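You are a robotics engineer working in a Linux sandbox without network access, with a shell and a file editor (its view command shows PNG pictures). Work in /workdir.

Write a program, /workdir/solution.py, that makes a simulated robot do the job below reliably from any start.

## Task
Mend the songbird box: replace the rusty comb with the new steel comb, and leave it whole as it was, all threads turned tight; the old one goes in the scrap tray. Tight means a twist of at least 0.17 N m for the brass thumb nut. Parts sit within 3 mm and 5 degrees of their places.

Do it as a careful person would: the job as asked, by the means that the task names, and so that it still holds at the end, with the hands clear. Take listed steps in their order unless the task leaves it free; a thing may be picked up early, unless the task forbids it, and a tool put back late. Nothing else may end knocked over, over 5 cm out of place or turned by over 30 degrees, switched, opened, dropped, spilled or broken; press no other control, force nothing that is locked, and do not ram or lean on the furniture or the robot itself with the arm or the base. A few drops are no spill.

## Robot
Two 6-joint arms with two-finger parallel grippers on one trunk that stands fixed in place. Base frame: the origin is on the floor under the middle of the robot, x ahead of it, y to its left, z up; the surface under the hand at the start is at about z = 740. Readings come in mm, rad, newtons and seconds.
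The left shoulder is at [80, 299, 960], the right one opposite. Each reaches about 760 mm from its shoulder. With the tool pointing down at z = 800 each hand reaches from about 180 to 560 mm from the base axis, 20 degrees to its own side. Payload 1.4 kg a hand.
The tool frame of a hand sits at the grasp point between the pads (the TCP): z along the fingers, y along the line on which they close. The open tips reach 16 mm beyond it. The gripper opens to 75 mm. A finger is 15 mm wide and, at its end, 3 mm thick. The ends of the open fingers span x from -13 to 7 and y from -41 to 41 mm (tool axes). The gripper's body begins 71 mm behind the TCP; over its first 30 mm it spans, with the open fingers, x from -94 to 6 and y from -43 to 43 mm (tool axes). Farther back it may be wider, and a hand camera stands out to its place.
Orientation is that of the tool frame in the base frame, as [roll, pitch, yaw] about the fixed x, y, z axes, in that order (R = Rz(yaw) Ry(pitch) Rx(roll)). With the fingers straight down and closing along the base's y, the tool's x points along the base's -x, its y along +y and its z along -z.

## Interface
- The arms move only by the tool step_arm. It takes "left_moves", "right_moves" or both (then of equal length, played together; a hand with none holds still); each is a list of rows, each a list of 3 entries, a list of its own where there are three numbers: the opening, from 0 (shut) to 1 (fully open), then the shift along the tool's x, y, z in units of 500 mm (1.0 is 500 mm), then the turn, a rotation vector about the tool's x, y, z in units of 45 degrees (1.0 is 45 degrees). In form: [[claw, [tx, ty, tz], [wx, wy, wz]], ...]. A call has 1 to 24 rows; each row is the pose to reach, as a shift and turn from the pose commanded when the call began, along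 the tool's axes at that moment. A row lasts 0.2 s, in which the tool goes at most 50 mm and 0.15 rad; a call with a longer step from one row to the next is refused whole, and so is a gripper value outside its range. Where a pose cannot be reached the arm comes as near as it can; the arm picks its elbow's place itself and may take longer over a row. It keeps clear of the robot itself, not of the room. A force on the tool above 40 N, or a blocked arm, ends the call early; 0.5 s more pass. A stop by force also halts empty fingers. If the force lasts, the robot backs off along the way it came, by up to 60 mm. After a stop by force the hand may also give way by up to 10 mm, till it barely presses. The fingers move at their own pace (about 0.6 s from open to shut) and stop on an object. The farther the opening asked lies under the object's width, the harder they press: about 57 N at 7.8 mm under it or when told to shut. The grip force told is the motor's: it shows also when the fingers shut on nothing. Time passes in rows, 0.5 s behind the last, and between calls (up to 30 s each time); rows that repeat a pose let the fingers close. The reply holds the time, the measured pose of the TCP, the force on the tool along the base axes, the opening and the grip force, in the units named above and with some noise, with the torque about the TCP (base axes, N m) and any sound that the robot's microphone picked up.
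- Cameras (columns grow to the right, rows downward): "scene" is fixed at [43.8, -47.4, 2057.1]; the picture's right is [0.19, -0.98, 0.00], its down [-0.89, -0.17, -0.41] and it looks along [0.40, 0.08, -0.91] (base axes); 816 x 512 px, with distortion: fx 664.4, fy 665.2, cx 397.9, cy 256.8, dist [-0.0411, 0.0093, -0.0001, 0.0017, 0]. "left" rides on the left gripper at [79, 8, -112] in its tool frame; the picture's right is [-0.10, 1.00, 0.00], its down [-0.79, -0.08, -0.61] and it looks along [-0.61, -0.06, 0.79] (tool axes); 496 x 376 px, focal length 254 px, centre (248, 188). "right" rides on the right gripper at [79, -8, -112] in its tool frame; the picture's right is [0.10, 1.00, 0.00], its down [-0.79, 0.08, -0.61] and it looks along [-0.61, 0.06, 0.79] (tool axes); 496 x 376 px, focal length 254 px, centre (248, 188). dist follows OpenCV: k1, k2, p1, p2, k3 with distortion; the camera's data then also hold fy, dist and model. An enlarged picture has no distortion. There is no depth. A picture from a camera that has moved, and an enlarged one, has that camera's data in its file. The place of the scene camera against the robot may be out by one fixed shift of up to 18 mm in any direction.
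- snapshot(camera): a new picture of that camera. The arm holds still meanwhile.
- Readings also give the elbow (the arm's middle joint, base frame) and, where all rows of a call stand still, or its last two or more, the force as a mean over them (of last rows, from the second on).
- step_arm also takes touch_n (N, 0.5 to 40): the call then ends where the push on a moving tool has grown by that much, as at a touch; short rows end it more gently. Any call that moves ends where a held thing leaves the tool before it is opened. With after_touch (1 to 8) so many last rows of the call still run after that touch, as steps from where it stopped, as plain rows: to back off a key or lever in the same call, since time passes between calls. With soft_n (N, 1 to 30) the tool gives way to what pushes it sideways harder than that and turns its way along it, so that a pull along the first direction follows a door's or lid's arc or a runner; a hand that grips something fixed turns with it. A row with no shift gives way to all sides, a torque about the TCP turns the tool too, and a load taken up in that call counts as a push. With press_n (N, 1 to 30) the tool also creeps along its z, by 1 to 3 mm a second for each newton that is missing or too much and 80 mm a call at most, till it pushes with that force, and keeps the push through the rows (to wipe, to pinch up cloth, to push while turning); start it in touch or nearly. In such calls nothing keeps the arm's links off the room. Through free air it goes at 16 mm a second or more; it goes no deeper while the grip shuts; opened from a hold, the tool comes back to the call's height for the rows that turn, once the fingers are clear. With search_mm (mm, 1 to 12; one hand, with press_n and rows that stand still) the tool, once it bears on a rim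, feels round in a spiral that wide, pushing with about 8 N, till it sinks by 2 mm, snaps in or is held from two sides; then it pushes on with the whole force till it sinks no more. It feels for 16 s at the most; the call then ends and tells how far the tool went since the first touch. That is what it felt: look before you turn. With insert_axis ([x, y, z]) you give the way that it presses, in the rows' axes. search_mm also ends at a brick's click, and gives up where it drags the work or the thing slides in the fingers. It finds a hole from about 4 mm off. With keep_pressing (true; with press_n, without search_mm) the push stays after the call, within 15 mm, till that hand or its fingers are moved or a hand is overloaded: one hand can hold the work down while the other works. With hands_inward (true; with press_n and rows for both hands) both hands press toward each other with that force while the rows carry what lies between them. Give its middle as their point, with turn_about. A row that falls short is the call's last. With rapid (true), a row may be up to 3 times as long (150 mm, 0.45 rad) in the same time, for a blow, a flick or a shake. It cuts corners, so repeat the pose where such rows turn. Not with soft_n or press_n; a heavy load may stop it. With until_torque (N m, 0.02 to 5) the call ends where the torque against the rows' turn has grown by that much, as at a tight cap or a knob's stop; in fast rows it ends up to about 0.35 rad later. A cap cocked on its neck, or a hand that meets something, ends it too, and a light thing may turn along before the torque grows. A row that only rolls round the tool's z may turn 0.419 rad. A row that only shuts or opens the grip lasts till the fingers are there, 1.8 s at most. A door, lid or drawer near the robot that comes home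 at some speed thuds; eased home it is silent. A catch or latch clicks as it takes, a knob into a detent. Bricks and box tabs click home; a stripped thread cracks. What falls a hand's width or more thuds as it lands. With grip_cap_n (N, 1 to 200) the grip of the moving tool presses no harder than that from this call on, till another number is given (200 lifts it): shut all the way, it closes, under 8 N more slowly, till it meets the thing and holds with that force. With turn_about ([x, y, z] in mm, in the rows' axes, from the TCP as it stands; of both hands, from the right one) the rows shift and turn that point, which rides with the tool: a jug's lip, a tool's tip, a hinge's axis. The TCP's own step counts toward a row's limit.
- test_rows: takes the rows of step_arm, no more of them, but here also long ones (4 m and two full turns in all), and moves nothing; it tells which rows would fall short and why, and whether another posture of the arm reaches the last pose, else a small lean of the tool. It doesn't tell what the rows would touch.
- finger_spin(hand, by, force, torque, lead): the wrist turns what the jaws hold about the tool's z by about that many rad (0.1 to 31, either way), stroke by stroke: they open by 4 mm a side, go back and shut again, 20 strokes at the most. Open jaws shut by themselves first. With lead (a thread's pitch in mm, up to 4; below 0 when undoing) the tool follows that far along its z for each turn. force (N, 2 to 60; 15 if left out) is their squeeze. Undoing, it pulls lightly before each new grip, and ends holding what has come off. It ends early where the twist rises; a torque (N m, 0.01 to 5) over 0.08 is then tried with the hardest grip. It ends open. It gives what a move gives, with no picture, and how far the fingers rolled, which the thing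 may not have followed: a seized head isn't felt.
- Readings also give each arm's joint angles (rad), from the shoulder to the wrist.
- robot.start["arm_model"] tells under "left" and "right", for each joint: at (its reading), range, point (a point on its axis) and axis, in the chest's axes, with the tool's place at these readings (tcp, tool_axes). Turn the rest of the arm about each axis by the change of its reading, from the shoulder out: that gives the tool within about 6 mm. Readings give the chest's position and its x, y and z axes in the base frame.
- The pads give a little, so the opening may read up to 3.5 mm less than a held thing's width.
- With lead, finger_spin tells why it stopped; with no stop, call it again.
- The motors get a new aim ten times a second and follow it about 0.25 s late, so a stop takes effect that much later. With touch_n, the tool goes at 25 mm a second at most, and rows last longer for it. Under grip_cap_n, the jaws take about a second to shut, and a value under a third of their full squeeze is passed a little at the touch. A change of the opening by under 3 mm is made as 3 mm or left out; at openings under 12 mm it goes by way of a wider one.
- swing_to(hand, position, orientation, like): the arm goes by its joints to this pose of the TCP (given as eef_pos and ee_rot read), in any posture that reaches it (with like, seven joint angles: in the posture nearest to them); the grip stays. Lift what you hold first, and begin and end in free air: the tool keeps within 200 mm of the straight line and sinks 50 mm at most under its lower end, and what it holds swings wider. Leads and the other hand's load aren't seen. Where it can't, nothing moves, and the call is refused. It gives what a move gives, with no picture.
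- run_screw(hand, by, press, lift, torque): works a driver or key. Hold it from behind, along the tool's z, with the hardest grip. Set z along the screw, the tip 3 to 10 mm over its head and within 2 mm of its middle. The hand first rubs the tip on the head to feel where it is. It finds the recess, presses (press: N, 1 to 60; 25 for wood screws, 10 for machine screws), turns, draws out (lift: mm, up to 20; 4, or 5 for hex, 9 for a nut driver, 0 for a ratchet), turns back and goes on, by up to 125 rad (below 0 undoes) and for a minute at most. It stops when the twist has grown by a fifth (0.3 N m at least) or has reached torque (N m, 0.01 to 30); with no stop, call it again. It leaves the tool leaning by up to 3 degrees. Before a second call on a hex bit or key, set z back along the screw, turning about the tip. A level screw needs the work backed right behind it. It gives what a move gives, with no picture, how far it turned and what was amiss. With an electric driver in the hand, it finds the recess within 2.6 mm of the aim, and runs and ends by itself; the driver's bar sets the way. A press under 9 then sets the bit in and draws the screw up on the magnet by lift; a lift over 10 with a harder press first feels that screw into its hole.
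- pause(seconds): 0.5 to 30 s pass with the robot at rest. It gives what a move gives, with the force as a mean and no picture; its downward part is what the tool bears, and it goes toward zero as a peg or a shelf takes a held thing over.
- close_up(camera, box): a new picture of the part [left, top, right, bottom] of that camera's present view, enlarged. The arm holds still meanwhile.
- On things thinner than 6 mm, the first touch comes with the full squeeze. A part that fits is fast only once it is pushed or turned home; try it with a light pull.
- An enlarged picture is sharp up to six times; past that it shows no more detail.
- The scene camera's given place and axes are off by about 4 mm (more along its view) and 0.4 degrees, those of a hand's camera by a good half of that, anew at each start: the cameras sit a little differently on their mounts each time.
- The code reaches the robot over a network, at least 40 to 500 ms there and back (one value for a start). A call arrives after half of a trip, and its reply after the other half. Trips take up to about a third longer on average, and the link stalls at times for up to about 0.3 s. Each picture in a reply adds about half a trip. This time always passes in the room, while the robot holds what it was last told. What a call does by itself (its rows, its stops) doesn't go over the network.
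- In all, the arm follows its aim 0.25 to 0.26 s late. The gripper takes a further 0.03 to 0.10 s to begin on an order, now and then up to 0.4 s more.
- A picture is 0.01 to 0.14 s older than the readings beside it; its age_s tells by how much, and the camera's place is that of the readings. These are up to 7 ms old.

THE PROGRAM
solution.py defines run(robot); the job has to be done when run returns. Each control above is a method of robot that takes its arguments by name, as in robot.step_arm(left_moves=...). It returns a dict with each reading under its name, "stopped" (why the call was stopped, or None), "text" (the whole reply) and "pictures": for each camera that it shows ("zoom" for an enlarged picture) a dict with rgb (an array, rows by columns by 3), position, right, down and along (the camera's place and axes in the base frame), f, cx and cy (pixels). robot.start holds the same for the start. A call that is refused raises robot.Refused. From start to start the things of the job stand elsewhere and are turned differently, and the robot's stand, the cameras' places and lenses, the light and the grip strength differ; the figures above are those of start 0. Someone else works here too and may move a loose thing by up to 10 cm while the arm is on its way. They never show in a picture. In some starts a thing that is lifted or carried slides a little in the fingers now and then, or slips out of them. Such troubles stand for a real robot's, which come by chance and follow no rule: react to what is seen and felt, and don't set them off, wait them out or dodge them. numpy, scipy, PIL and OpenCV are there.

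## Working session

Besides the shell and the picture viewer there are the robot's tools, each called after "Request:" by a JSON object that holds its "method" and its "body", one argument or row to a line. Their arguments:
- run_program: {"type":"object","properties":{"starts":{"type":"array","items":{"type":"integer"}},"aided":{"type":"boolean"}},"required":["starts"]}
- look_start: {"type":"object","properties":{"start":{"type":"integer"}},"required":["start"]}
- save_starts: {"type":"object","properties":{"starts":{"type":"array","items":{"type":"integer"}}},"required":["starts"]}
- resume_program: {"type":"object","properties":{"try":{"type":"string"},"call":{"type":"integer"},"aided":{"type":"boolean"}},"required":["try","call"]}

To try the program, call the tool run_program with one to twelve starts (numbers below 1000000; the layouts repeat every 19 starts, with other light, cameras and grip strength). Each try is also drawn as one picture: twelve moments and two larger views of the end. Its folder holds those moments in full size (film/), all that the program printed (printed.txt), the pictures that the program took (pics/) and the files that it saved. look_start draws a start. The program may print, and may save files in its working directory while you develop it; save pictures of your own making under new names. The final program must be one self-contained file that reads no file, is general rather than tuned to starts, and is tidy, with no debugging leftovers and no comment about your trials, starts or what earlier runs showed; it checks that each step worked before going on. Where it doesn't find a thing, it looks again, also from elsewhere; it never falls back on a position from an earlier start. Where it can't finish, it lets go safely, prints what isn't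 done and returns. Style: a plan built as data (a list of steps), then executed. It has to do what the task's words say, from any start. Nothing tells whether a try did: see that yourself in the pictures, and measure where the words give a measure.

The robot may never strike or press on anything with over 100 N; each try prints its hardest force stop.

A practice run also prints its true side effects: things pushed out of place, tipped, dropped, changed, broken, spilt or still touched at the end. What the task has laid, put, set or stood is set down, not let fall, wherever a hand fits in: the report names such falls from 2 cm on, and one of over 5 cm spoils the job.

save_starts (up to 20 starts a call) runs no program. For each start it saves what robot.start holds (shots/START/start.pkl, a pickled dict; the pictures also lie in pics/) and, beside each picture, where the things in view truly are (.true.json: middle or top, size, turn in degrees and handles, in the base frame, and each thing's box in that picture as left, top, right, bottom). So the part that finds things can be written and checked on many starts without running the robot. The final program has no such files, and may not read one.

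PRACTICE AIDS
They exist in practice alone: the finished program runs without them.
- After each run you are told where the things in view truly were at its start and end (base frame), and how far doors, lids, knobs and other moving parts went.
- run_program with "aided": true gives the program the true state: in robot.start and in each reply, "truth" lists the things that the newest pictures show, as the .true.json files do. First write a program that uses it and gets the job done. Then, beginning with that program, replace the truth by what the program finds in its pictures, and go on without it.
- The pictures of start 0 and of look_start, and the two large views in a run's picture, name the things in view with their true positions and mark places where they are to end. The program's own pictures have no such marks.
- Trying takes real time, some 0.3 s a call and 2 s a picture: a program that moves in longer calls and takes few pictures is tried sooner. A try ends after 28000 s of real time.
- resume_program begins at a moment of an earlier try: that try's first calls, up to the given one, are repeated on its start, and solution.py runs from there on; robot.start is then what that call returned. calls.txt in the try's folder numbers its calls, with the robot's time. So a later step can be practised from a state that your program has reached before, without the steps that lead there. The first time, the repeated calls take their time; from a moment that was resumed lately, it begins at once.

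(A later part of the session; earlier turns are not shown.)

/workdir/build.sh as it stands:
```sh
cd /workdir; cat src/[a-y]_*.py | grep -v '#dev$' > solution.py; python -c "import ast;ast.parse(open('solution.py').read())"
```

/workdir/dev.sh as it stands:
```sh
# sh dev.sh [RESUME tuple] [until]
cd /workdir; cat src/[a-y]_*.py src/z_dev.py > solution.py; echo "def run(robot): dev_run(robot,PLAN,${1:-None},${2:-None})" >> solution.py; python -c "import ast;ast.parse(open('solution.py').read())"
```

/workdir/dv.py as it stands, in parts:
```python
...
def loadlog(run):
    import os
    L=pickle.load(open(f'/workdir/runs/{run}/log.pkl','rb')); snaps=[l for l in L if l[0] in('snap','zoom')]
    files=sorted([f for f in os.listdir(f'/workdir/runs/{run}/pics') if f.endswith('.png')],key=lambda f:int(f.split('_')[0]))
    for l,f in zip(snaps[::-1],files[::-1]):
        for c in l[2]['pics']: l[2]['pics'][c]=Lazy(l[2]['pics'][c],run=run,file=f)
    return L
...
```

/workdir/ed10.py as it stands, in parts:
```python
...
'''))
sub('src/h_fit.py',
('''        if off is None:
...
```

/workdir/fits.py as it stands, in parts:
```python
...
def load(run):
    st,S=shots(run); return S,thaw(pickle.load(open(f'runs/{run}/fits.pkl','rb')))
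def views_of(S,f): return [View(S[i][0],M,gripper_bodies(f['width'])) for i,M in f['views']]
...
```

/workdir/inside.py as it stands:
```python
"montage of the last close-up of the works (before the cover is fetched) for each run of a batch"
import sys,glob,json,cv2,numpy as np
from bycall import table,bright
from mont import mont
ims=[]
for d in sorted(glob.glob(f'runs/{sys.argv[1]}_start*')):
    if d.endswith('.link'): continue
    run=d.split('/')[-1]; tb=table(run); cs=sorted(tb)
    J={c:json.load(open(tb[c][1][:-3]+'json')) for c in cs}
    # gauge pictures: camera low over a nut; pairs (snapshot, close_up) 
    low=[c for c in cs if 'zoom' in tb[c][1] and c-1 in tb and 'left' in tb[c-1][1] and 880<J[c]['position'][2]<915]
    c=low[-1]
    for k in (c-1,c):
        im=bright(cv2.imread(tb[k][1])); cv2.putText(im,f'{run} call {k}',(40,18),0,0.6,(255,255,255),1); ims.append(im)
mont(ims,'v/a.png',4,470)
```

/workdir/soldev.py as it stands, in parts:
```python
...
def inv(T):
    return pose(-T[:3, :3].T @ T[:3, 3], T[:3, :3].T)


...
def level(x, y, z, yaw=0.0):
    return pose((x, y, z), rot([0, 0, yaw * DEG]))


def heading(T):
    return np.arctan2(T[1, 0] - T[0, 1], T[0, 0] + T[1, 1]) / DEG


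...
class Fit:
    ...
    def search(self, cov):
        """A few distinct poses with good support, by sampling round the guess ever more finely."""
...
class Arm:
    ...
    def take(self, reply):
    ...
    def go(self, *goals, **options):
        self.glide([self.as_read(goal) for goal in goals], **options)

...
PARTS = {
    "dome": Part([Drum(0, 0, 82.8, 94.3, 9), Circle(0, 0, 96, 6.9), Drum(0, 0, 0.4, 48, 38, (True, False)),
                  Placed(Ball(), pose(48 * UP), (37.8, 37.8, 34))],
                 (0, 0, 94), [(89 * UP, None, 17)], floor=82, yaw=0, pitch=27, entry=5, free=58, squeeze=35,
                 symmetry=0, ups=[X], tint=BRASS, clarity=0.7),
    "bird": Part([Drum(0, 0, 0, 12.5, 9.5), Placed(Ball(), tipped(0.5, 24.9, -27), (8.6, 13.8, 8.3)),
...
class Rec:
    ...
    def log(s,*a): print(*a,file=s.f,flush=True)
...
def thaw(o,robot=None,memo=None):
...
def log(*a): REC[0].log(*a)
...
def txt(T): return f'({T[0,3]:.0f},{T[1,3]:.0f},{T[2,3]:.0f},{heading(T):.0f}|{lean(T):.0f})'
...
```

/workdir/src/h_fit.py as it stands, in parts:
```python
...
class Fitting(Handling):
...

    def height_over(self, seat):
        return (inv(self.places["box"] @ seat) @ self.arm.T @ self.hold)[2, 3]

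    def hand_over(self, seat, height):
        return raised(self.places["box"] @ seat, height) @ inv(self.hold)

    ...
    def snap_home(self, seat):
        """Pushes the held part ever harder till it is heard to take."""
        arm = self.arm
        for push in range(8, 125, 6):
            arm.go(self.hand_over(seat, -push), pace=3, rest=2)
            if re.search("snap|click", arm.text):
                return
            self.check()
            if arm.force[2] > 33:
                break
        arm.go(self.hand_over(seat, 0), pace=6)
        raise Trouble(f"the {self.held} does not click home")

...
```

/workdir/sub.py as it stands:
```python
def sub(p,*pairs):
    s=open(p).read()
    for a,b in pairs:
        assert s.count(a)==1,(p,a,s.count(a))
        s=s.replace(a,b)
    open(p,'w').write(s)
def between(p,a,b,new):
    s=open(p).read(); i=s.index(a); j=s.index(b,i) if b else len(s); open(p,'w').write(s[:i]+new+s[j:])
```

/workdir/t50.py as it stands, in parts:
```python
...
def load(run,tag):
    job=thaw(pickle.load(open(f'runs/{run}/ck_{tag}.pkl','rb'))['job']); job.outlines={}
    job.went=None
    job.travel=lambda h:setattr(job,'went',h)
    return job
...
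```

```bash
cd /workdir && cp -r src old/src_ctx12b && python summ.py 049 0; for r in runs/049_start1??; do echo $r; grep "inspect bird\|gauge bird\|sight bird" $r/dbg.txt | sed 's/ fit[0-9]* pic\[[^]]*\]//; s/share[= ]//; s/n[= ][0-9]* //' | awk '{printf "%s %s | ", substr($1,1,1), $NF} END{print ""}'; grep "second look" $r/dbg.txt | awk '{printf "%s %s %s; ", $3, $(NF-2), $NF} END{print ""}'; done; awk '/== step 9 /,/== step 10 /' runs/049_start191/dbg.txt | cut -c1-150 | grep -A7 "parking" | head -9;  awk '/== step 11 /,/== step 12 /' runs/049_start188/dbg.txt | grep -v guess | cut -c1-170 | head -24
```

```text
049_start188 19 at call 738 real 2143s cpu 179s: e pop@-0.8 T0.18/0.32/0.32/0.37 T0.3/0.39 snap@12.4

049_start189 19 at call 688 real 2114s cpu 104s: e pop@-2.2 T0.27/0.36 T0.26/0.36 snap@9.0

049_start190 19 at call 727 real 1923s cpu 85s: en pop@-1.8 T0.26/0.32/0.41 T0.25/0.37 snap@12.2
049_start191 19 at call 978 real 2105s cpu 108s: e pop@-1.7 T0.22/0.28/0.34 T0.23/0.21/0.14/0.22/0.34 snap@11.8

049_start192 19 at call 706 real 2103s cpu 116s: e pop@0.6 T0.26/0.31/0.38 T0.21/0.28/0.41 snap@11.1

049_start193 19 at call 709 real 2010s cpu 89s: en pop@-0.3 T0.2/0.27/0.34 T0.21/0.36 snap@11.2

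049_start194 19 at call 687 real 1987s cpu 87s: en pop@-1.9 T0.29/0.33/0.4 T0.27/0.33/0.44 snap@12.0
049_start195 19 at call 881 real 2049s cpu 94s: en pop@-1.2 T0.19/0.23/0.17/0.23/0.36 T0.3/0.38 snap@11.0

runs/049_start188
i ] | i 0.53] | s -0.36] | s 0.19] | s -0.07] | s ] | i ] | i -0.16] | i -0.82] | i 0.55] | i -0.05] | g 0.43] | 
box 0.64 13; steel 0.48 35; steel 0.54 2; tray 0.82 5; steel 0.65 6; 
runs/049_start189
i ] | i -0.24] | s ] | s 0.06] | s -0.02] | s -0.04] | i -0.61] | i 0.77] | i -0.46] | i ] | g ] | 
box 0.71 9; steel 0.71 14; tray 0.70 13; 
runs/049_start190
i -0.26] | i -0.32] | s 0.15] | s 0.14] | s -0.03] | s 0.02] | i 0.06] | i 0.04] | i 0.07] | i 0.02] | i -0.73] | i 0.61] | i 0.06] | i 0.03] | i -0.04] | i -0.48] | i 0.51] | i 0.01] | i -0.02] | g 1.02] | 
box 0.70 13; steel 0.74 5; tray 0.84 5; 
runs/049_start191
i 0.06] | i 0.12] | s 0.15] | s 0.14] | s 0.03] | s -0.04] | i -0.08] | i 0.22] | i -0.01] | i -0.16] | i 0.12] | g -0.04] | 
box 0.70 15; steel 0.60 7; tray 0.69 12; 
runs/049_start192
i -0.17] | i -0.08] | s ] | s 0.25] | s -0.08] | s -0.06] | i -0.23] | i 0.31] | i -0.79] | g ] | 
box 0.68 14; steel 0.76 5; tray 0.90 4; steel 0.68 3; 
runs/049_start193
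i ] | i -0.01] | s 0.76] | s -0.25] | s -0.01] | s -0.16] | i -0.44] | i ] | i -0.17] | g 2.22] | 
box 0.72 18; steel 0.77 4; tray 0.77 15; dome 0.85 1; 
runs/049_start194
i 0.04] | i -0.49] | s 0.63] | s -0.12] | s 0.02] | s -0.16] | i -0.26] | i 0.62] | i -0.35] | g ] | 
box 0.68 8; steel 0.76 2; tray 0.87 7; 
runs/049_start195
i ] | i -0.21] | s 0.15] | s ] | s 0.01] | s ] | i -0.28] | i 0.51] | i -0.17] | g 0.77] | 
box 0.71 3; steel 0.71 5; tray 0.76 4; cover 0.73 1; 
  parking -> (470,390,740,12|0) hand 12 0.4s
#419 13r  t=512 p=[482.0, 396.3, 784.6] F=[-0.4, 0.0, -0.5] Tz=0.02 w=15.0 
  inspect bar fit55 pic[242] share=0.76 n=261 d=[ 1.88 -0.42 -1.43 -0.59 -1.    0.13]
#421 2r  t=514 p=[478.7, 396.0, 768.6] F=[-1.5, -0.6, -1.0] Tz=0.03 w=15.0 
#422 6r  t=515 p=[479.1, 396.2, 766.4] F=[-2.9, -0.2, 6.3] Tz=0.04 w=15.0 
  lower [] -> 5.005019399385901
!! TROUBLE take the bar off something is in the way of the bar 
== step 9r422 at call 422 real 900s cpu 54s: recover
--
== step 11 at call 327 real 922s cpu 64s: put the steel comb on
  plan_shove -> None 31.0s
!! TROUBLE put the steel comb on the steel comb lay where the fingers can't take it 
== step 11r327 at call 327 real 979s cpu 114s: recover
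#328 2r  t=593 p=[591.6, 7.7, 771.7] F=[1.3, -0.7, 0.2] Tz=0.02 w=28.2 
#329 3r  t=594 p=[591.7, 8.0, 771.7] F=[2.0, -1.3, -0.3] Tz=0.02 w=39.2 
#330 9r  t=597 p=[589.5, 8.9, 826.3] F=[1.0, 0.3, -1.1] Tz=0.03 w=39.2 
#331 18r  t=601 p=[582.7, 361.7, 883.8] F=[1.0, -0.1, -0.8] Tz=0.0 w=0.0 
#335 17r  t=615 p=[591.4, 491.0, 869.3] F=[-3.9, -1.3, -0.8] Tz=0.01 w=0.0 
    second look steel comb merit 0.65 off 6
  sight steel comb fit67 pic[125] share=0.70 n=387 d=[ 2.89 -0.42 -0.86  3.07 -5.18  2.38]
#337 21r  t=627 p=[451.6, 420.8, 868.0] F=[0.6, 0.2, 0.1] Tz=-0.03 w=44.4 
  sight cover fit68 pic[126] share=0.69 n=572 d=[-0.16 -0.39  0.22  0.12  0.1  -0.07]
#339 4r  t=628 p=[453.7, 419.6, 839.9] F=[0.0, 0.9, -0.1] Tz=-0.01 w=44.4 
  sight cover fit69 pic[127] share=0.63 n=629 d=[-0.07 -0.12  0.12  0.09  0.06 -0.03]
#341 5r  t=630 p=[453.1, 419.7, 824.2] F=[-0.4, 0.2, 0.2] Tz=-0.03 w=44.4 
  sight cover fit70 pic[128] share=0.65 n=670 d=[-0.58  0.25  0.02  0.13  0.21 -0.14]
#343 2r  t=632 p=[453.1, 419.6, 821.9] F=[-0.1, 0.1, 0.4] Tz=-0.02 w=44.4 
#344 3r  t=633 p=[453.4, 419.6, 821.9] F=[-0.3, 0.1, 0.6] Tz=-0.03 w=31.2 
#345 6r  t=635 p=[447.0, 417.8, 824.8] F=[-0.1, -0.1, -4.0] Tz=0.02 w=31.2 
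#346 4r  t=636 p=[446.9, 418.1, 833.4] F=[-1.5, -0.8, -2.9] Tz=0.01 w=31.2 
#347 2r  t=637 p=[448.1, 418.5, 837.9] F=[0.0, -0.5, -3.3] Tz=0.0 w=31.2 
  inspect cover fit71 pic[129] share=0.69 n=640 d=[ 0.01  0.14  0.14  0.27  0.18 -0.04]
  parking -> (320,360,740,-47|0) hand -47 0.5s
```

```bash
cd /workdir && cat > t52.py <<'E'
import re,glob
T={'047':dict(zip((180,182,183,184,185,186,187,188),(2,2,3,3,1,2,3,2))),'049':dict(zip(range(188,196),(1,1,1,1,2,4,2,1)))}
for d in sorted(glob.glob('runs/04[79]_start1??')):
    out=[]
    for l in open(d+'/dbg.txt'):
        if re.search('(inspect|gauge|sight) bird',l):
            v=[float(x) for x in l[l.rindex('[')+1:l.rindex(']')].split()]
            out.append(f"{l.split()[0][0]}{v[5]:+.1f}")
    print(d[5:],T[d[5:8]][int(d[-3:])],' '.join(out))
E
python t52.py; python - <<'E'
import sys; sys.path.insert(0,'/workdir')
from t50 import *
job=load('048_start188',12); print({n:txt(job.places[n]) for n in job.lying}, heading(job.places['bird']), heading(job.places['box']), heading(job.places['cover']))
E
grep -n "bird" runs/049_start193/dbg.txt | cut -c1-130; grep -n "bird" runs/049_start192/dbg.txt | cut -c1-130
```

```text
047_start180 2 i-0.4 i-0.2 s+0.8 s-0.1 s-0.0 s-0.0 i-0.4 i+0.4 i-0.5 g+1.4
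047_start182 2 i+0.0 i-0.3 s-0.2 s+0.0 s+0.0 s-0.1 i-0.2 i+0.3 i-0.2 i+0.2 i+0.3 i-0.2 i+0.1 i-0.3 g+1.2
047_start183 3 i+0.1 i-0.6 s+0.7 s-0.1 s+0.0 s-0.0 i-0.4 i+0.9 i-0.8 i-0.2 g+2.0
047_start184 3 i-0.6 i-0.1 s+0.3 s+0.3 s+0.1 s-0.1 i-0.3 i-0.1 i-0.2 g+2.4
047_start185 1 i+0.1 i-0.2 s-0.1 s+0.1 s-0.1 s-0.1 i+0.7 i+0.0 i-0.1 i-0.0 i-0.0 g+0.8
047_start186 2 i-0.7 i+0.3 s+0.2 s+0.1 s-0.0 s-0.0 i-0.0 i+0.2 i-0.3 i+0.2 i-0.0 i+0.1 i-0.1 i+0.0 i+0.1 i-0.1 i+0.1 i-0.1 i+0.0 g+1.4
047_start187 3 i+0.1 i-1.1 s-0.1 s+0.2 s-0.0 s-0.0 i+0.2 i+0.5 i-0.4 i-0.5 i+0.1 i+0.0 i-0.1 i-0.2 g+3.6 g+1.8
047_start188 2 i-0.2 i-0.3 s+0.5 s+0.0 s-0.1 s-0.0 i-0.1 i-0.1 i-0.6 g+1.6
049_start188 1 i-0.8 i+0.5 s-0.4 s+0.2 s-0.1 s-0.0 i+0.3 i-0.2 i-0.8 i+0.6 i-0.1 g+0.4
049_start189 1 i+0.2 i-0.2 s-0.4 s+0.1 s-0.0 s-0.0 i-0.6 i+0.8 i-0.5 i-0.2 g+0.8
049_start190 1 i-0.3 i-0.3 s+0.1 s+0.1 s-0.0 s+0.0 i+0.1 i+0.0 i+0.1 i+0.0 i-0.7 i+0.6 i+0.1 i+0.0 i-0.0 i-0.5 i+0.5 i+0.0 i-0.0 g+1.0
049_start191 1 i+0.1 i+0.1 s+0.1 s+0.1 s+0.0 s-0.0 i-0.1 i+0.2 i-0.0 i-0.2 i+0.1 g-0.0
049_start192 2 i-0.2 i-0.1 s+0.3 s+0.2 s-0.1 s-0.1 i-0.2 i+0.3 i-0.8 g+1.6
049_start193 4 i-0.2 i-0.0 s+0.8 s-0.2 s-0.0 s-0.2 i-0.4 i+0.2 i-0.2 g+2.2
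049_start194 2 i+0.0 i-0.5 s+0.6 s-0.1 s+0.0 s-0.2 i-0.3 i+0.6 i-0.3 g+1.0
049_start195 1 i-0.3 i-0.2 s+0.1 s+0.1 s+0.0 s-0.1 i-0.3 i+0.5 i-0.2 g+0.8
{'bar': '(346,-3,740,-46|0)', 'far nut': '(447,-61,740,-128|0)', 'cover': '(415,418,740,19|0)', 'box': '(535,174,740,-2|0)', 'bird': '(405,237,740,80|0)', 'tray': '(608,-45,740,-2|0)', 'near nut': '(444,29,740,-95|0)', 'dome': '(372,116,740,-30|0)', 'rusty comb': '(612,-35,744,-32|1)'} 80.27738119383788 -1.8291361349094093 19.460311630055703
143:== step 5 at call 68 real 156s cpu 21s: take the bird off
161:  inspect bird fit21 pic[36] share=0.59 n=228 d=[-0.01 -0.01 -0.64 -1.22 -1.56 -0.2 ]
167:  inspect bird fit22 pic[37] share=0.59 n=229 d=[ 0.16 -0.26 -0.19 -0.07 -0.06 -0.01]
174:  sight bird fit23 pic[38] share=0.63 n=250 d=[ 0.19  0.56  0.24  0.04 -0.1   0.76]
775:== step 16 at call 631 real 1844s cpu 82s: put the bird on
777:  sight bird fit126 pic[185] share=0.62 n=299 d=[-0.38 -0.64  0.45 -0.07  0.01 -0.25]
779:  sight bird fit127 pic[186] share=0.61 n=335 d=[ 0.82  0.1   0.21  0.04 -0.04 -0.01]
781:  sight bird fit128 pic[187] share=0.55 n=348 d=[ 0.48  0.4   0.12  0.04  0.01 -0.16]
788:  inspect bird fit129 pic[188] share=0.65 n=225 d=[-0.02 -0.35  0.67  0.06  0.07 -0.44]
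791:  inspect bird fit130 pic[189, 190] share=0.63 n=233 d=[ 0.03  0.14  0.12  0.06 -0.02  0.2 ]
794:  inspect bird fit132 pic[191, 192] share=0.57 n=270 d=[-0.02  0.05  0.03  0.01 -0.03 -0.17]
816:    gauge bird share 0.66 n 391 [ 0.12  0.45  0.09 -0.03 -0.22  2.22]
131:== step 5 at call 54 real 143s cpu 22s: take the bird off
151:  inspect bird fit16 pic[34] share=0.59 n=234 d=[ 0.42 -0.29 -0.15 -1.38 -2.37 -0.17]
156:  inspect bird fit17 pic[35] share=0.56 n=234 d=[ 0.15  0.17  0.08 -0.04 -0.05 -0.08]
163:  sight bird fit18 pic[36] share=0.62 n=254 d=[-0.16 -0.13 -0.32 -0.01 -0.04  0.3 ]
836:== step 16 at call 626 real 1920s cpu 108s: put the bird on
838:  sight bird fit130 pic[198] share=0.58 n=301 d=[ 0.55 -0.83  0.35 -0.07 -0.03  0.25]
840:  sight bird fit131 pic[199] share=0.58 n=334 d=[-0.42  0.24  0.    0.04  0.03 -0.08]
842:  sight bird fit132 pic[200] share=0.56 n=349 d=[-0.79  0.1   0.26  0.05 -0.02 -0.06]
848:  inspect bird fit133 pic[201] share=0.62 n=233 d=[ 0.01 -0.48 -0.16  0.16  0.   -0.23]
850:  inspect bird fit134 pic[202, 203] share=0.63 n=235 d=[ 0.02  0.13  0.1   0.05 -0.01  0.31]
853:  inspect bird fit136 pic[204, 205] share=0.59 n=260 d=[-0.23 -0.12 -0.07  0.01 -0.01 -0.79]
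872:    gauge bird share 0.61 n 393 [ 0.31  0.51  0.07 -0.04 -0.08  1.6 ]
```

```bash
cd /workdir && cat > t53.py <<'E'
import glob
from t50 import *
T={'047':dict(zip((180,182,183,184,185,186,187,188),(2,2,3,3,1,2,3,2))),'049':dict(zip(range(188,196),(1,1,1,1,2,4,2,1)))}
for d in sorted(glob.glob('runs/04[79]_start1??')):
    run=d[5:]; a=pickle.load(open(d+'/ck_16.pkl','rb'))['n']; b=pickle.load(open(d+'/ck_17.pkl','rb'))['n']
    job=load(run,17); L=pickle.load(open(d+'/log.pkl','rb')); F=thaw(pickle.load(open(d+'/fits.pkl','rb')))
    hold=[f for f in F if f['what']=='bird'][-1]['T']; seat=job.places['box']@PARTS['bird'].seat
    out=[]
    for n in range(a,b+1):
        name,kw,r,_=L[n]
        if name=='snap': out.append('|'); continue
        job.arm.take(r); P=inv(seat)@job.arm.T@hold
        out.append(f"{P[2,3]:.0f}:{heading(P):+.1f}"+('*' if 'snap' in r['text'] else ''))
    s=' '.join(out); i=s.index('*'); j=s.rindex('|',0,i); k=s.index('|',i)
    print(run,T[run[:3]][int(run[-3:])],s[j:k])
E
python t53.py
```

```text
047_start180 2 | 15:-0.2 12:+0.1 12:+0.1 13:-0.0 12:+0.1 4:+0.2 1:+0.1 1:+0.2 0:+0.4 0:+0.5 -1:+0.8* 0:+0.9 -0:+1.0 46:+0.9 
047_start182 2 | 15:+0.6 14:+0.2 14:+0.2 13:+0.6 2:+0.7 1:+1.1 1:+1.2 0:+1.3 -1:+1.5* 0:+1.8 -0:+1.7 51:+2.2 
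047_start183 3 | 13:+0.6 13:+0.6 8:+0.8 2:+0.8 1:+0.9 0:+1.1 0:+1.1 -1:+1.3* -0:+1.6 -0:+1.6 47:+2.0 
047_start184 3 | 14:+0.5 15:+0.6 13:+0.6 14:+0.2 15:+0.2 5:+0.6 1:+0.8 0:+0.6 -0:+1.0 -1:+1.1 -1:+1.2 -2:+1.4 -3:+1.5* 0:+1.9 -1:+1.9 49:+2.5 
047_start185 1 | 15:+0.3 13:+0.3 8:+0.5 5:+0.5 2:+0.5 1:+0.5 1:+0.7 -0:+0.8* 1:+1.0 0:+1.1 47:+1.1 
047_start186 2 | 16:+0.8 13:+0.1 12:+0.8 10:+0.7 10:+0.5 3:+0.7 1:+0.9 1:+1.1 1:+1.1 0:+1.2 -0:+1.5 -1:+1.6* 0:+1.9 0:+2.0 50:+2.4 
047_start187 3 | 15:+0.4 14:+0.4 14:+0.4 14:+0.4 13:+0.2 3:+0.5 1:+0.7 1:+0.7 1:+1.0 0:+1.1 0:+1.3 -1:+1.4* 0:+1.7 0:+1.7 46:+2.2 
047_start188 2 | 15:-0.0 15:+0.1 9:+0.3 16:+0.2 12:+0.2 2:+0.2 0:+0.4 -0:+0.3 -1:+0.6 -1:+0.6 -1:+0.8 -1:+0.8 -2:+0.9* -1:+1.1 -1:+1.1 50:+1.2 
049_start188 1 | 12:-0.0 12:-0.0 7:+0.1 3:+0.1 -0:+0.2 -0:+0.1 -0:+0.1 -1:+0.3 -1:+0.3 -2:+0.4* -1:+0.8 -1:+0.5 50:+0.6 
049_start189 1 | 16:-0.4 15:-0.4 13:-0.3 13:+0.1 1:-0.3 1:-0.2 0:-0.1 -0:-0.1 -2:-0.0* -0:+0.1 -2:+0.0 48:+0.0 
049_start190 1 | 17:+0.1 15:+0.2 12:+0.2 12:+0.1 12:+0.1 3:+0.1 2:+0.2 1:+0.2 1:+0.6 1:+0.8 -1:+0.8* 1:+1.1 -1:+1.1 53:+1.1 
049_start191 1 | 15:+0.5 13:+0.2 3:+0.4 1:+0.5 1:+0.8 0:+0.7 -1:+0.8 -2:+0.9* 0:+1.2 -1:+1.2 49:+1.5 
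049_start192 2 | 15:+0.3 14:+0.3 10:+0.8 12:+0.8 12:+0.8 0:+0.8 0:+1.0 -0:+1.0 -0:+1.1 -1:+1.3 -2:+1.3* -1:+1.8 -2:+1.8 51:+2.3 
049_start193 4 | 18:+0.4 16:+0.5 11:+0.0 13:+0.1 14:+0.1 6:+0.7 1:+0.7 -1:+0.8 -1:+0.9 -1:+1.0 -1:+1.1 -2:+1.2 -3:+1.2* -2:+1.7 -1:+1.7 50:+2.2 
049_start194 2 | 16:+0.2 14:+0.2 14:+0.2 11:-0.2 10:-0.1 5:+0.4 1:+0.5 1:+0.6 1:+0.7 0:+1.0 -1:+1.0* -0:+1.4 -1:+1.3 47:+1.4 
049_start195 1 | 13:-0.1 13:-0.0 13:-0.1 3:-0.2 1:+0.0 0:+0.1 -1:+0.2 -1:+0.3* -0:+0.6 -1:+0.6 46:+0.6 
```

```bash
cd /workdir && python - <<'E'
from sub import sub
sub('src/h_fit.py',('''    def height_over(self, seat):
        return (inv(self.places["box"] @ seat) @ self.arm.T @ self.hold)[2, 3]
''','''    def beside(self, seat):
        """The held part's pose in the frame of a seat."""
        return inv(self.places["box"] @ seat) @ self.arm.T @ self.hold

    def height_over(self, seat):
        return self.beside(seat)[2, 3]
'''),('''        """Pushes the held part ever harder till it is heard to take."""
        arm = self.arm
        for push in range(8, 125, 6):
            arm.go(self.hand_over(seat, -push), pace=3, rest=2)
''','''        """Pushes the held part ever harder till it is heard to take, and turns against the twist of the wrist."""
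        arm, turn = self.arm, 0.0
        for push in range(8, 125, 6):
            turn = np.clip(turn - 0.8 * heading(self.beside(seat)), -3, 3)
            arm.go(self.hand_over(seat @ level(0, 0, 0, turn), -push), pace=3, rest=2)
'''))
E
sh dev.sh && python inside.py 049
```

```text
(no output)
```

View /workdir/v/a.png

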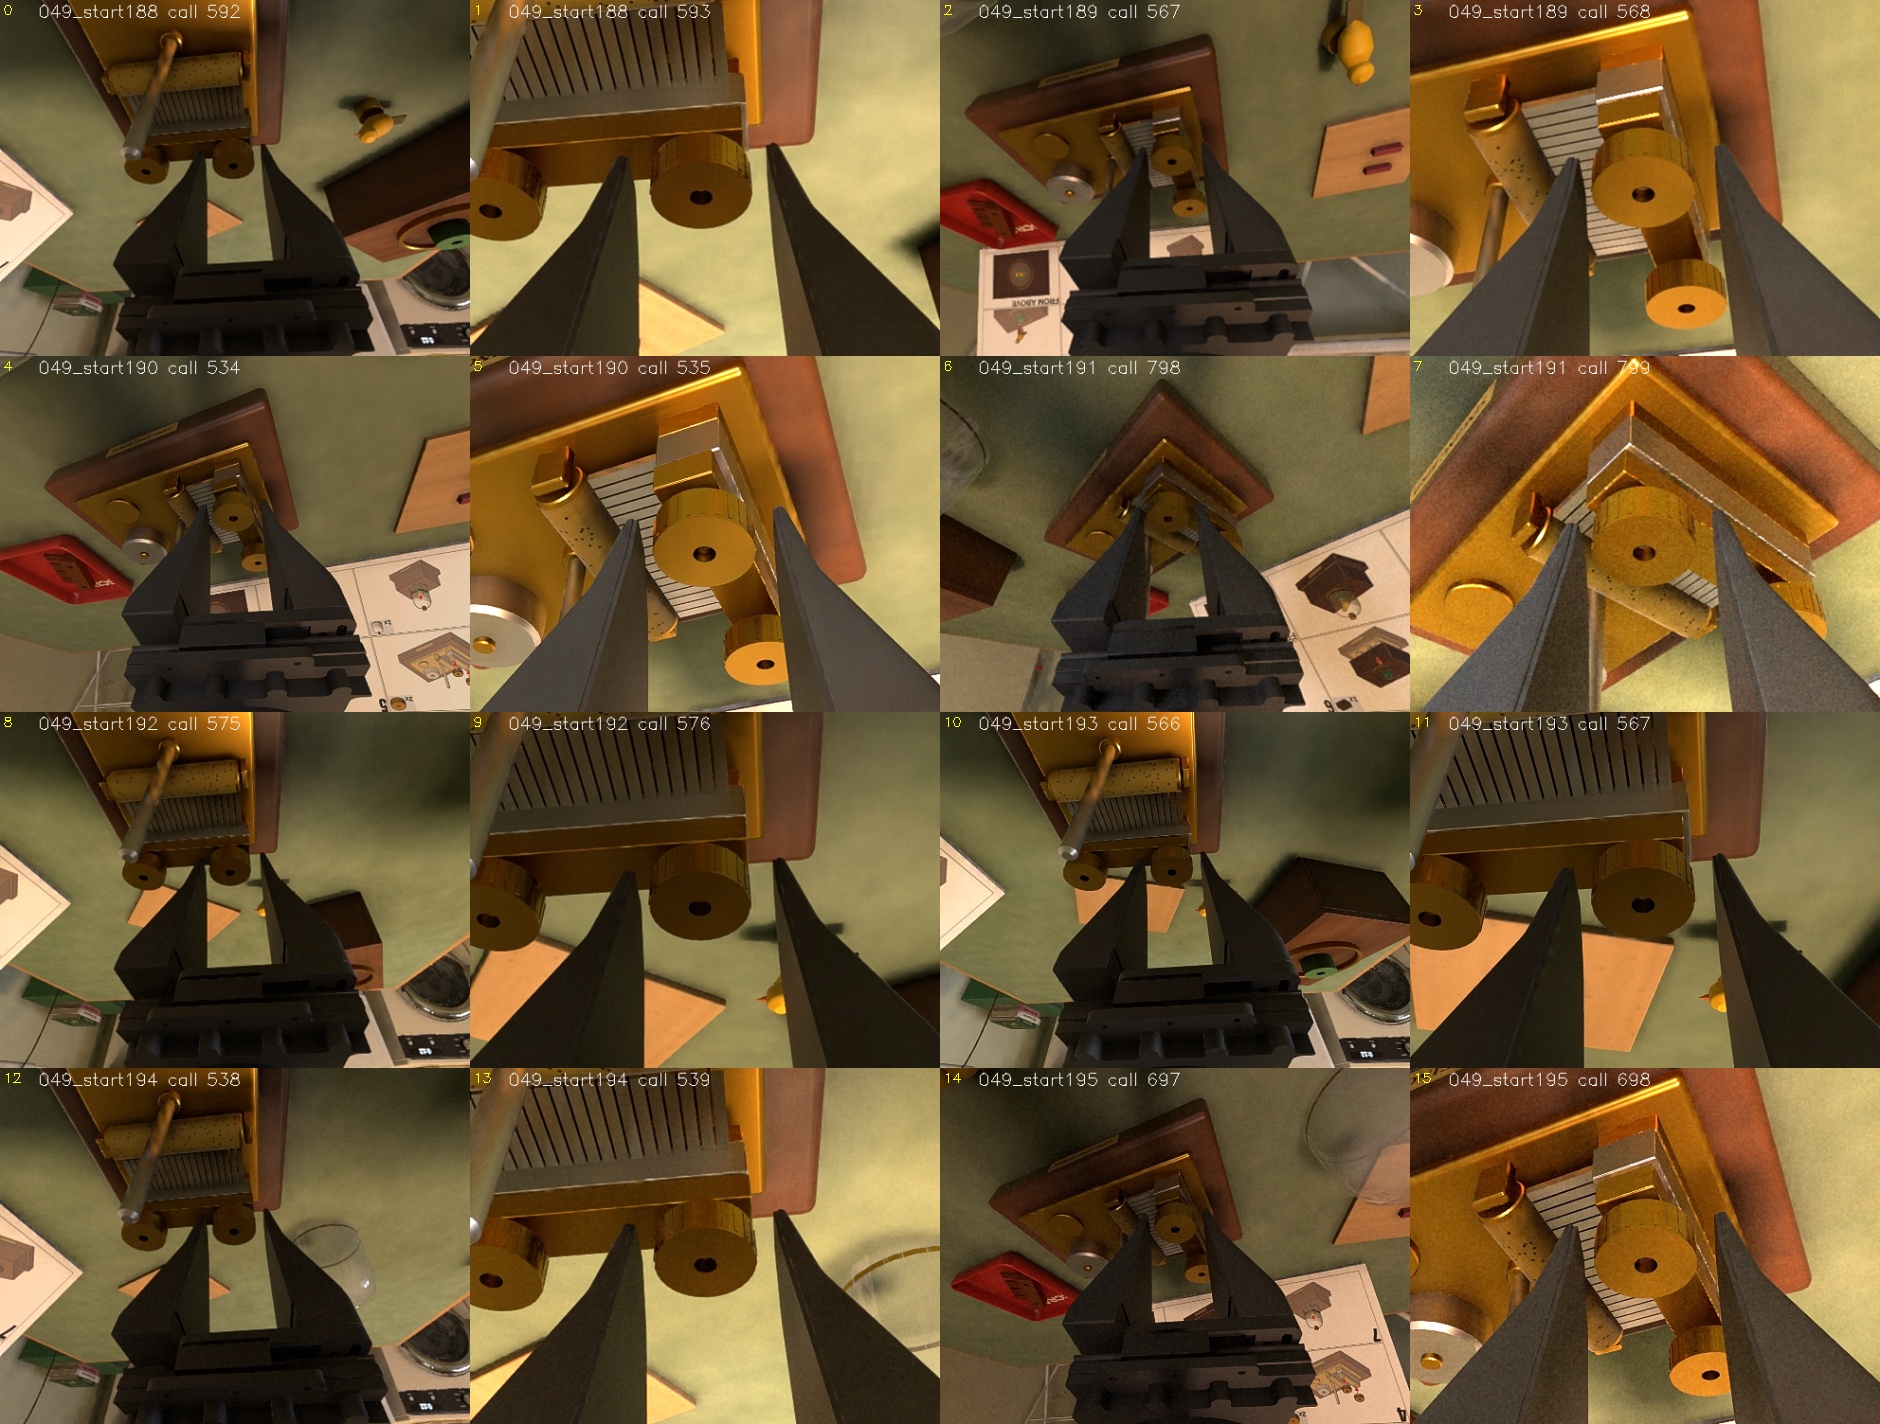

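Request:
{"method": "run_program", "body": {
  "starts": [196,197,198,199,200,201,202,203]
}}

```text
start 196: the program ran to its end; ended at 1090 s after 656 calls; force stops 0; side effects: none; picture: runs/050_start196/film.png
truly, at the start (base frame, mm): songbird box middle [530.0, 140.0, 800.0], turned -90.0 degrees; steel comb middle [581.0, 341.0, 752.0], turned 143.0 degrees; walnut cover middle [530.0, 140.0, 808.0], turned -90.0 degrees; clear dome middle [530.0, 140.0, 882.0], turned -90.0 degrees; yellow bird middle [530.0, 144.0, 871.0], turned -90.0 degrees; scrap tray top [623.0, -35.0, 744.0], turned -90.0 degrees; scrap tray middle [623.0, -35.0, 751.0], turned -90.0 degrees; spares board middle [617.0, 374.0, 746.0], turned -98.0 degrees
truly, at the end (base frame, mm): songbird box middle [530.0, 141.0, 800.0], turned -90.0 degrees; walnut cover middle [529.0, 141.0, 808.0], turned -90.0 degrees; clear dome middle [529.0, 141.0, 882.0], turned -90.0 degrees; yellow bird middle [529.0, 144.0, 871.0], turned -89.0 degrees; rusty comb middle [620.0, -34.0, 750.0], turned -121.0 degrees; scrap tray top [623.0, -35.0, 744.0], turned -90.0 degrees; spares board middle [617.0, 374.0, 746.0], turned -98.0 degrees
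done

start 197: the program ran to its end; ended at 1305 s after 757 calls; force stops 0; side effects: none; picture: runs/050_start197/film.png
truly, at the start (base frame, mm): songbird box middle [530.0, 140.0, 800.0], turned -90.0 degrees; steel comb middle [611.0, 379.0, 752.0], turned -68.0 degrees; walnut cover middle [530.0, 140.0, 808.0], turned -90.0 degrees; clear dome middle [530.0, 140.0, 882.0], turned -90.0 degrees; yellow bird middle [530.0, 144.0, 871.0], turned -90.0 degrees; scrap tray top [586.0, -66.0, 744.0], turned -97.0 degrees; scrap tray middle [586.0, -66.0, 751.0], turned -97.0 degrees
truly, at the end (base frame, mm): songbird box middle [530.0, 140.0, 800.0], turned -90.0 degrees; walnut cover middle [529.0, 141.0, 808.0], turned -90.0 degrees; clear dome middle [529.0, 141.0, 882.0], turned -90.0 degrees; yellow bird middle [530.0, 144.0, 871.0], turned -90.0 degrees; rusty comb middle [586.0, -67.0, 750.0], turned -124.0 degrees; scrap tray top [586.0, -66.0, 744.0], turned -97.0 degrees; spares board middle [664.0, 389.0, 746.0], turned -114.0 degrees
take the bird off: the bird slipped out of the fingers
done

start 198: the program ran to its end; ended at 1276 s after 694 calls; force stops 0; side effects: none; picture: runs/050_start198/film.png
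truly, at the start (base frame, mm): songbird box middle [530.0, 140.0, 800.0], turned -90.0 degrees; steel comb middle [635.0, 339.0, 750.0], turned -130.0 degrees; walnut cover middle [530.0, 140.0, 808.0], turned -90.0 degrees; clear dome middle [530.0, 140.0, 882.0], turned -90.0 degrees; yellow bird middle [530.0, 144.0, 871.0], turned -90.0 degrees; scrap tray top [605.0, -65.0, 744.0], turned -96.0 degrees; spares board middle [601.0, 400.0, 746.0], turned -77.0 degrees; scrap tray middle [605.0, -65.0, 751.0], turned -96.0 degrees
truly, at the end (base frame, mm): songbird box middle [530.0, 140.0, 800.0], turned -90.0 degrees; walnut cover middle [530.0, 141.0, 808.0], turned -90.0 degrees; clear dome middle [530.0, 140.0, 882.0], turned -90.0 degrees; yellow bird middle [530.0, 144.0, 871.0], turned -89.0 degrees; rusty comb middle [604.0, -67.0, 750.0], turned -124.0 degrees; scrap tray top [605.0, -65.0, 744.0], turned -96.0 degrees; spares board middle [600.0, 400.0, 746.0], turned -77.0 degrees
done

start 199: the program ran to its end; ended at 1324 s after 639 calls; force stops 0; side effects: none; picture: runs/050_start199/film.png
truly, at the start (base frame, mm): songbird box middle [480.0, 240.0, 800.0], turned -90.0 degrees; steel comb middle [636.0, 504.0, 752.0], turned 59.0 degrees; walnut cover middle [480.0, 240.0, 808.0], turned -90.0 degrees; clear dome middle [480.0, 240.0, 882.0], turned -90.0 degrees; yellow bird middle [480.0, 244.0, 871.0], turned -90.0 degrees; scrap tray top [567.0, 57.0, 744.0], turned -102.0 degrees; scrap tray middle [567.0, 57.0, 751.0], turned -102.0 degrees
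truly, at the end (base frame, mm): songbird box middle [480.0, 240.0, 800.0], turned -90.0 degrees; walnut cover middle [479.0, 240.0, 808.0], turned -90.0 degrees; clear dome middle [480.0, 239.0, 882.0], turned -90.0 degrees; yellow bird middle [480.0, 244.0, 871.0], turned -89.0 degrees; rusty comb middle [553.0, 46.0, 750.0], turned -117.0 degrees; scrap tray top [567.0, 57.0, 744.0], turned -102.0 degrees; spares board middle [587.0, 465.0, 746.0], turned -114.0 degrees
done

start 200: the program ran to its end; ended at 1147 s after 711 calls; force stops 0; side effects: none; picture: runs/050_start200/film.png
truly, at the start (base frame, mm): songbird box middle [530.0, 140.0, 800.0], turned -90.0 degrees; steel comb middle [597.0, 347.0, 756.0], turned 83.0 degrees; walnut cover middle [530.0, 140.0, 808.0], turned -90.0 degrees; clear dome middle [530.0, 140.0, 882.0], turned -90.0 degrees; yellow bird middle [530.0, 144.0, 871.0], turned -90.0 degrees; scrap tray top [601.0, -75.0, 744.0], turned -95.0 degrees; scrap tray middle [601.0, -75.0, 751.0], turned -95.0 degrees; spares board middle [617.0, 362.0, 746.0], turned -95.0 degrees
truly, at the end (base frame, mm): songbird box middle [529.0, 141.0, 800.0], turned -90.0 degrees; walnut cover middle [528.0, 141.0, 808.0], turned -90.0 degrees; clear dome middle [529.0, 141.0, 882.0], turned -91.0 degrees; yellow bird middle [529.0, 144.0, 871.0], turned -89.0 degrees; rusty comb middle [599.0, -75.0, 750.0], turned -125.0 degrees; scrap tray top [601.0, -75.0, 744.0], turned -95.0 degrees; spares board middle [617.0, 362.0, 746.0], turned -95.0 degrees
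done

start 201: the program ran to its end; ended at 1589 s after 879 calls; force stops 0; side effects: none; picture: runs/050_start201/film.png
truly, at the start (base frame, mm): songbird box middle [530.0, 190.0, 800.0], turned -90.0 degrees; steel comb middle [642.0, 402.0, 758.0], turned 101.0 degrees; walnut cover middle [530.0, 190.0, 808.0], turned -90.0 degrees; clear dome middle [530.0, 190.0, 882.0], turned -90.0 degrees; yellow bird middle [530.0, 194.0, 871.0], turned -90.0 degrees; scrap tray top [593.0, -24.0, 744.0], turned -99.0 degrees; scrap tray middle [593.0, -24.0, 751.0], turned -99.0 degrees
truly, at the end (base frame, mm): songbird box middle [530.0, 190.0, 800.0], turned -90.0 degrees; walnut cover middle [529.0, 190.0, 808.0], turned -90.0 degrees; clear dome middle [530.0, 190.0, 882.0], turned -90.0 degrees; yellow bird middle [530.0, 194.0, 871.0], turned -89.0 degrees; rusty comb middle [590.0, -23.0, 750.0], turned -122.0 degrees; scrap tray top [593.0, -24.0, 744.0], turned -99.0 degrees; spares board middle [632.0, 409.0, 746.0], turned -94.0 degrees
done

start 202: the program ran to its end; ended at 1184 s after 692 calls; force stops 0; side effects: none; picture: runs/050_start202/film.png
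truly, at the start (base frame, mm): songbird box middle [480.0, 240.0, 800.0], turned -90.0 degrees; steel comb middle [583.0, 485.0, 752.0], turned 157.0 degrees; walnut cover middle [480.0, 240.0, 808.0], turned -90.0 degrees; clear dome middle [480.0, 240.0, 882.0], turned -90.0 degrees; yellow bird middle [480.0, 244.0, 871.0], turned -90.0 degrees; scrap tray top [557.0, 21.0, 744.0], turned -79.0 degrees; scrap tray middle [557.0, 21.0, 751.0], turned -79.0 degrees; spares board middle [527.0, 449.0, 746.0], turned -104.0 degrees
truly, at the end (base frame, mm): songbird box middle [479.0, 241.0, 800.0], turned -90.0 degrees; walnut cover middle [478.0, 241.0, 808.0], turned -90.0 degrees; clear dome middle [479.0, 241.0, 882.0], turned -90.0 degrees; yellow bird middle [479.0, 245.0, 871.0], turned -88.0 degrees; rusty comb middle [553.0, 21.0, 750.0], turned -120.0 degrees; scrap tray top [557.0, 21.0, 744.0], turned -79.0 degrees; spares board middle [523.0, 449.0, 746.0], turned -103.0 degrees
put the bar on: the bar slipped out of the fingers
put the cover on: the cover slipped out of the fingers
done

start 203: the program ran to its end; ended at 1061 s after 639 calls; force stops 0; side effects: none; picture: runs/050_start203/film.png
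truly, at the start (base frame, mm): songbird box middle [530.0, 140.0, 800.0], turned -90.0 degrees; steel comb middle [576.0, 364.0, 756.0], turned -18.0 degrees; walnut cover middle [530.0, 140.0, 808.0], turned -90.0 degrees; clear dome middle [530.0, 140.0, 882.0], turned -90.0 degrees; yellow bird middle [530.0, 144.0, 871.0], turned -90.0 degrees; scrap tray top [605.0, -73.0, 744.0], turned -76.0 degrees; scrap tray middle [605.0, -73.0, 751.0], turned -76.0 degrees; spares board middle [615.0, 370.0, 746.0], turned -98.0 degrees
truly, at the end (base frame, mm): songbird box middle [529.0, 141.0, 800.0], turned -90.0 degrees; walnut cover middle [528.0, 142.0, 808.0], turned -90.0 degrees; clear dome middle [529.0, 142.0, 882.0], turned -90.0 degrees; yellow bird middle [529.0, 145.0, 871.0], turned -90.0 degrees; rusty comb middle [601.0, -73.0, 750.0], turned -126.0 degrees; scrap tray top [605.0, -73.0, 744.0], turned -76.0 degrees; spares board middle [615.0, 370.0, 746.0], turned -98.0 degrees
done
```

```bash
cd /workdir && cp -r src old/src_ctx12c && python summ.py 050 0; for r in runs/050_start???; do echo $r $(grep -c peck $r/dbg.txt) pecks; awk '/^== step/{s=$3} /peck/{n[s]++} END{for(k in n) if(n[k]>2) printf "  step %s: %d pecks\n",k,n[k]}' $r/dbg.txt; done; grep "== step" runs/050_start201/dbg.txt | cut -c1-70; grep -h "gauge \(steel\|bar\)" runs/050_start???/dbg.txt
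```

```text
050_start196 19 at call 656 real 1686s cpu 84s: en pop@-3.0 T0.26/0.36 T0.31/0.41 snap@8.8
050_start197 19 at call 757 real 2008s cpu 185s: e pop@-1.8 T0.21/0.31/0.41 T0.3/0.36 snap@12.3

050_start198 19 at call 694 real 1962s cpu 105s: e pop@-1.7 T0.26/0.31/0.29/0.16/0.12/0.31/0.39 T0.25/0.34 snap@11.3

050_start199 19 at call 639 real 1953s cpu 87s: en pop@-0.9 T0.18/0.3/0.36 T0.28/0.36 snap@11.2

050_start200 19 at call 711 real 1885s cpu 100s: e pop@-1.7 T0.39 T0.24/0.3/0.24/0.05/0.24/0.35 snap@13.2

050_start201 19 at call 879 real 2306s cpu 98s: en pop@-1.6 T0.24/0.33/0.39 T0.09/0.13/0.23/0.29/0.35 snap@12.8

050_start202 19 at call 692 real 1797s cpu 109s: e pop@-1.3 T0.21/0.25/0.11/0.31/0.37 T0.26/0.31/0.34 snap@13.5

050_start203 19 at call 639 real 1658s cpu 82s: en pop@-2.8 T0.24/0.32/0.39 T0.29/0.36 snap@14.4

runs/050_start196 9 pecks
runs/050_start197 8 pecks
runs/050_start198 9 pecks
  step 17: 3 pecks
runs/050_start199 7 pecks
runs/050_start200 11 pecks
  step 17: 5 pecks
runs/050_start201 7 pecks
runs/050_start202 7 pecks
runs/050_start203 7 pecks
== step 0 at call 0 real 0s cpu 0s: get the arms and the hand's camera
== step 1 at call 6 real 10s cpu 1s: find the box
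== step 2 at call 20 real 43s cpu 5s: find the steel comb
== step 3 at call 31 real 83s cpu 17s: find the tray
== step 4 at call 38 real 98s cpu 18s: take the dome off
== step 5 at call 65 real 154s cpu 20s: take the bird off
== step 6 at call 105 real 239s cpu 23s: take the cover off
== step 7 at call 146 real 313s cpu 26s: unscrew the near nut
== step 8 at call 252 real 640s cpu 35s: unscrew the far nut
== step 9 at call 349 real 938s cpu 45s: take the bar off
== step 10 at call 386 real 1001s cpu 50s: put the rusty comb in the s
== step 11 at call 427 real 1071s cpu 53s: put the steel comb on
== step 12 at call 502 real 1216s cpu 60s: put the bar on
== step 13 at call 543 real 1297s cpu 65s: turn the far nut on tight
== step 14 at call 639 real 1625s cpu 76s: turn the near nut on tight
== step 15 at call 736 real 2000s cpu 88s: put the cover on
== step 16 at call 791 real 2115s cpu 91s: put the bird on
== step 17 at call 841 real 2232s cpu 95s: put the dome on
== step 18 at call 878 real 2303s cpu 98s: take the hand clear
== step 19 at call 879 real 2306s cpu 98s: end
    gauge steel comb share 0.79 n 592 [-0.31 -0.78 -0.73 -0.77 -0.72  0.03]
    gauge bar share 0.72 n 562 [-1.78  0.11  0.84  0.08  0.23 -0.36]
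    gauge steel comb share 0.66 n 607 [-0.76 -0.3   0.07 -0.77 -0.39  0.01]
    gauge bar share 0.64 n 514 [-0.67 -0.01 -0.16  0.03  0.24 -0.14]
    gauge steel comb share 0.68 n 575 [ 0.84 -0.29  0.13 -0.66 -0.34  0.07]
    gauge bar share 0.65 n 389 [-0.16 -0.47 -0.14 -0.02 -0.52 -0.6 ]
    gauge steel comb share 0.77 n 596 [-0.43 -0.87 -0.65 -0.72 -0.47  0.27]
    gauge bar share 0.63 n 412 [-1.44 -0.74  0.96 -0.29 -0.39 -0.55]
    gauge steel comb share 0.75 n 602 [-0.64 -0.44 -0.42 -0.88 -0.53  0.18]
    gauge bar share 0.65 n 419 [-1.1  -0.37  0.3  -0.31 -0.4  -0.47]
    gauge steel comb share 0.75 n 597 [-0.57 -0.88 -0.54 -0.8  -0.47  0.05]
    gauge bar share 0.64 n 566 [-0.2  -0.22  0.28 -0.18  0.2  -0.38]
    gauge steel comb share 0.81 n 594 [-0.45 -0.84 -0.77 -0.71 -0.47 -0.12]
    gauge bar share 0.67 n 415 [-1.1   0.    0.88 -0.26  0.34 -0.43]
    gauge steel comb share 0.76 n 600 [-0.52 -0.32 -0.56 -0.82 -0.55 -0.09]
    gauge bar share 0.74 n 556 [-0.93  0.45  0.02 -0.11  0.26 -0.28]
```

```bash
cd /workdir && sh build.sh && cp solution.py old/final_ctx12c.py && awk 'length>120' solution.py | wc -l && grep -n " log(\|#dev\|open(\|pickle\|truth\|txt(\|SIX" solution.py; python -c "import solution; print(solution.run)"; python -m pyflakes solution.py 2>&1 | head; grep -n "#" solution.py | grep -v "^[0-9]*: *# ---" | cut -c1-150; md5sum solution.py
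```

```text
0
<function run at 0x7f9c0882c680>
python3.13: No module named pyflakes
766:# Every frame has its origin under the middle of the thing. On the box, the label faces -x and the studs stand at +y.
778:TIGHT, TIGHT_ENOUGH = 0.29, 0.21  # N m: the 0.17 asked for, with room for the error of the reading
779:DOWN = 2.0  # a nut that stands less high over its seat may be bearing on the bar
780:SUNK = 2.5  # one that comes tight this far under its seat is upside down
781:LOOSE = 4.0  # one that stands higher may have left the thread
798:# A way to take a part: the point between the pads, the axis they close along (None: any across z) and their reading.
1101:SIDEWAYS = 85  # the hand's turn to look at what lies too near the robot to be faced
1107:SURE, LIKELY, FAINT = 0.52, 0.45, 0.36  # merits of a fit to a thing that is sought
1108:SHOWS = 0.3  # share of its edges that a thing shows where it is expected
1443:UNEVEN = 4.5  # a part that is borne this far over the table has met something
1749:        self.amiss = set()  # nuts that are on their studs the wrong way
c7fca13f8e1f1c66f8022bd7c02d5ff9  solution.py
```

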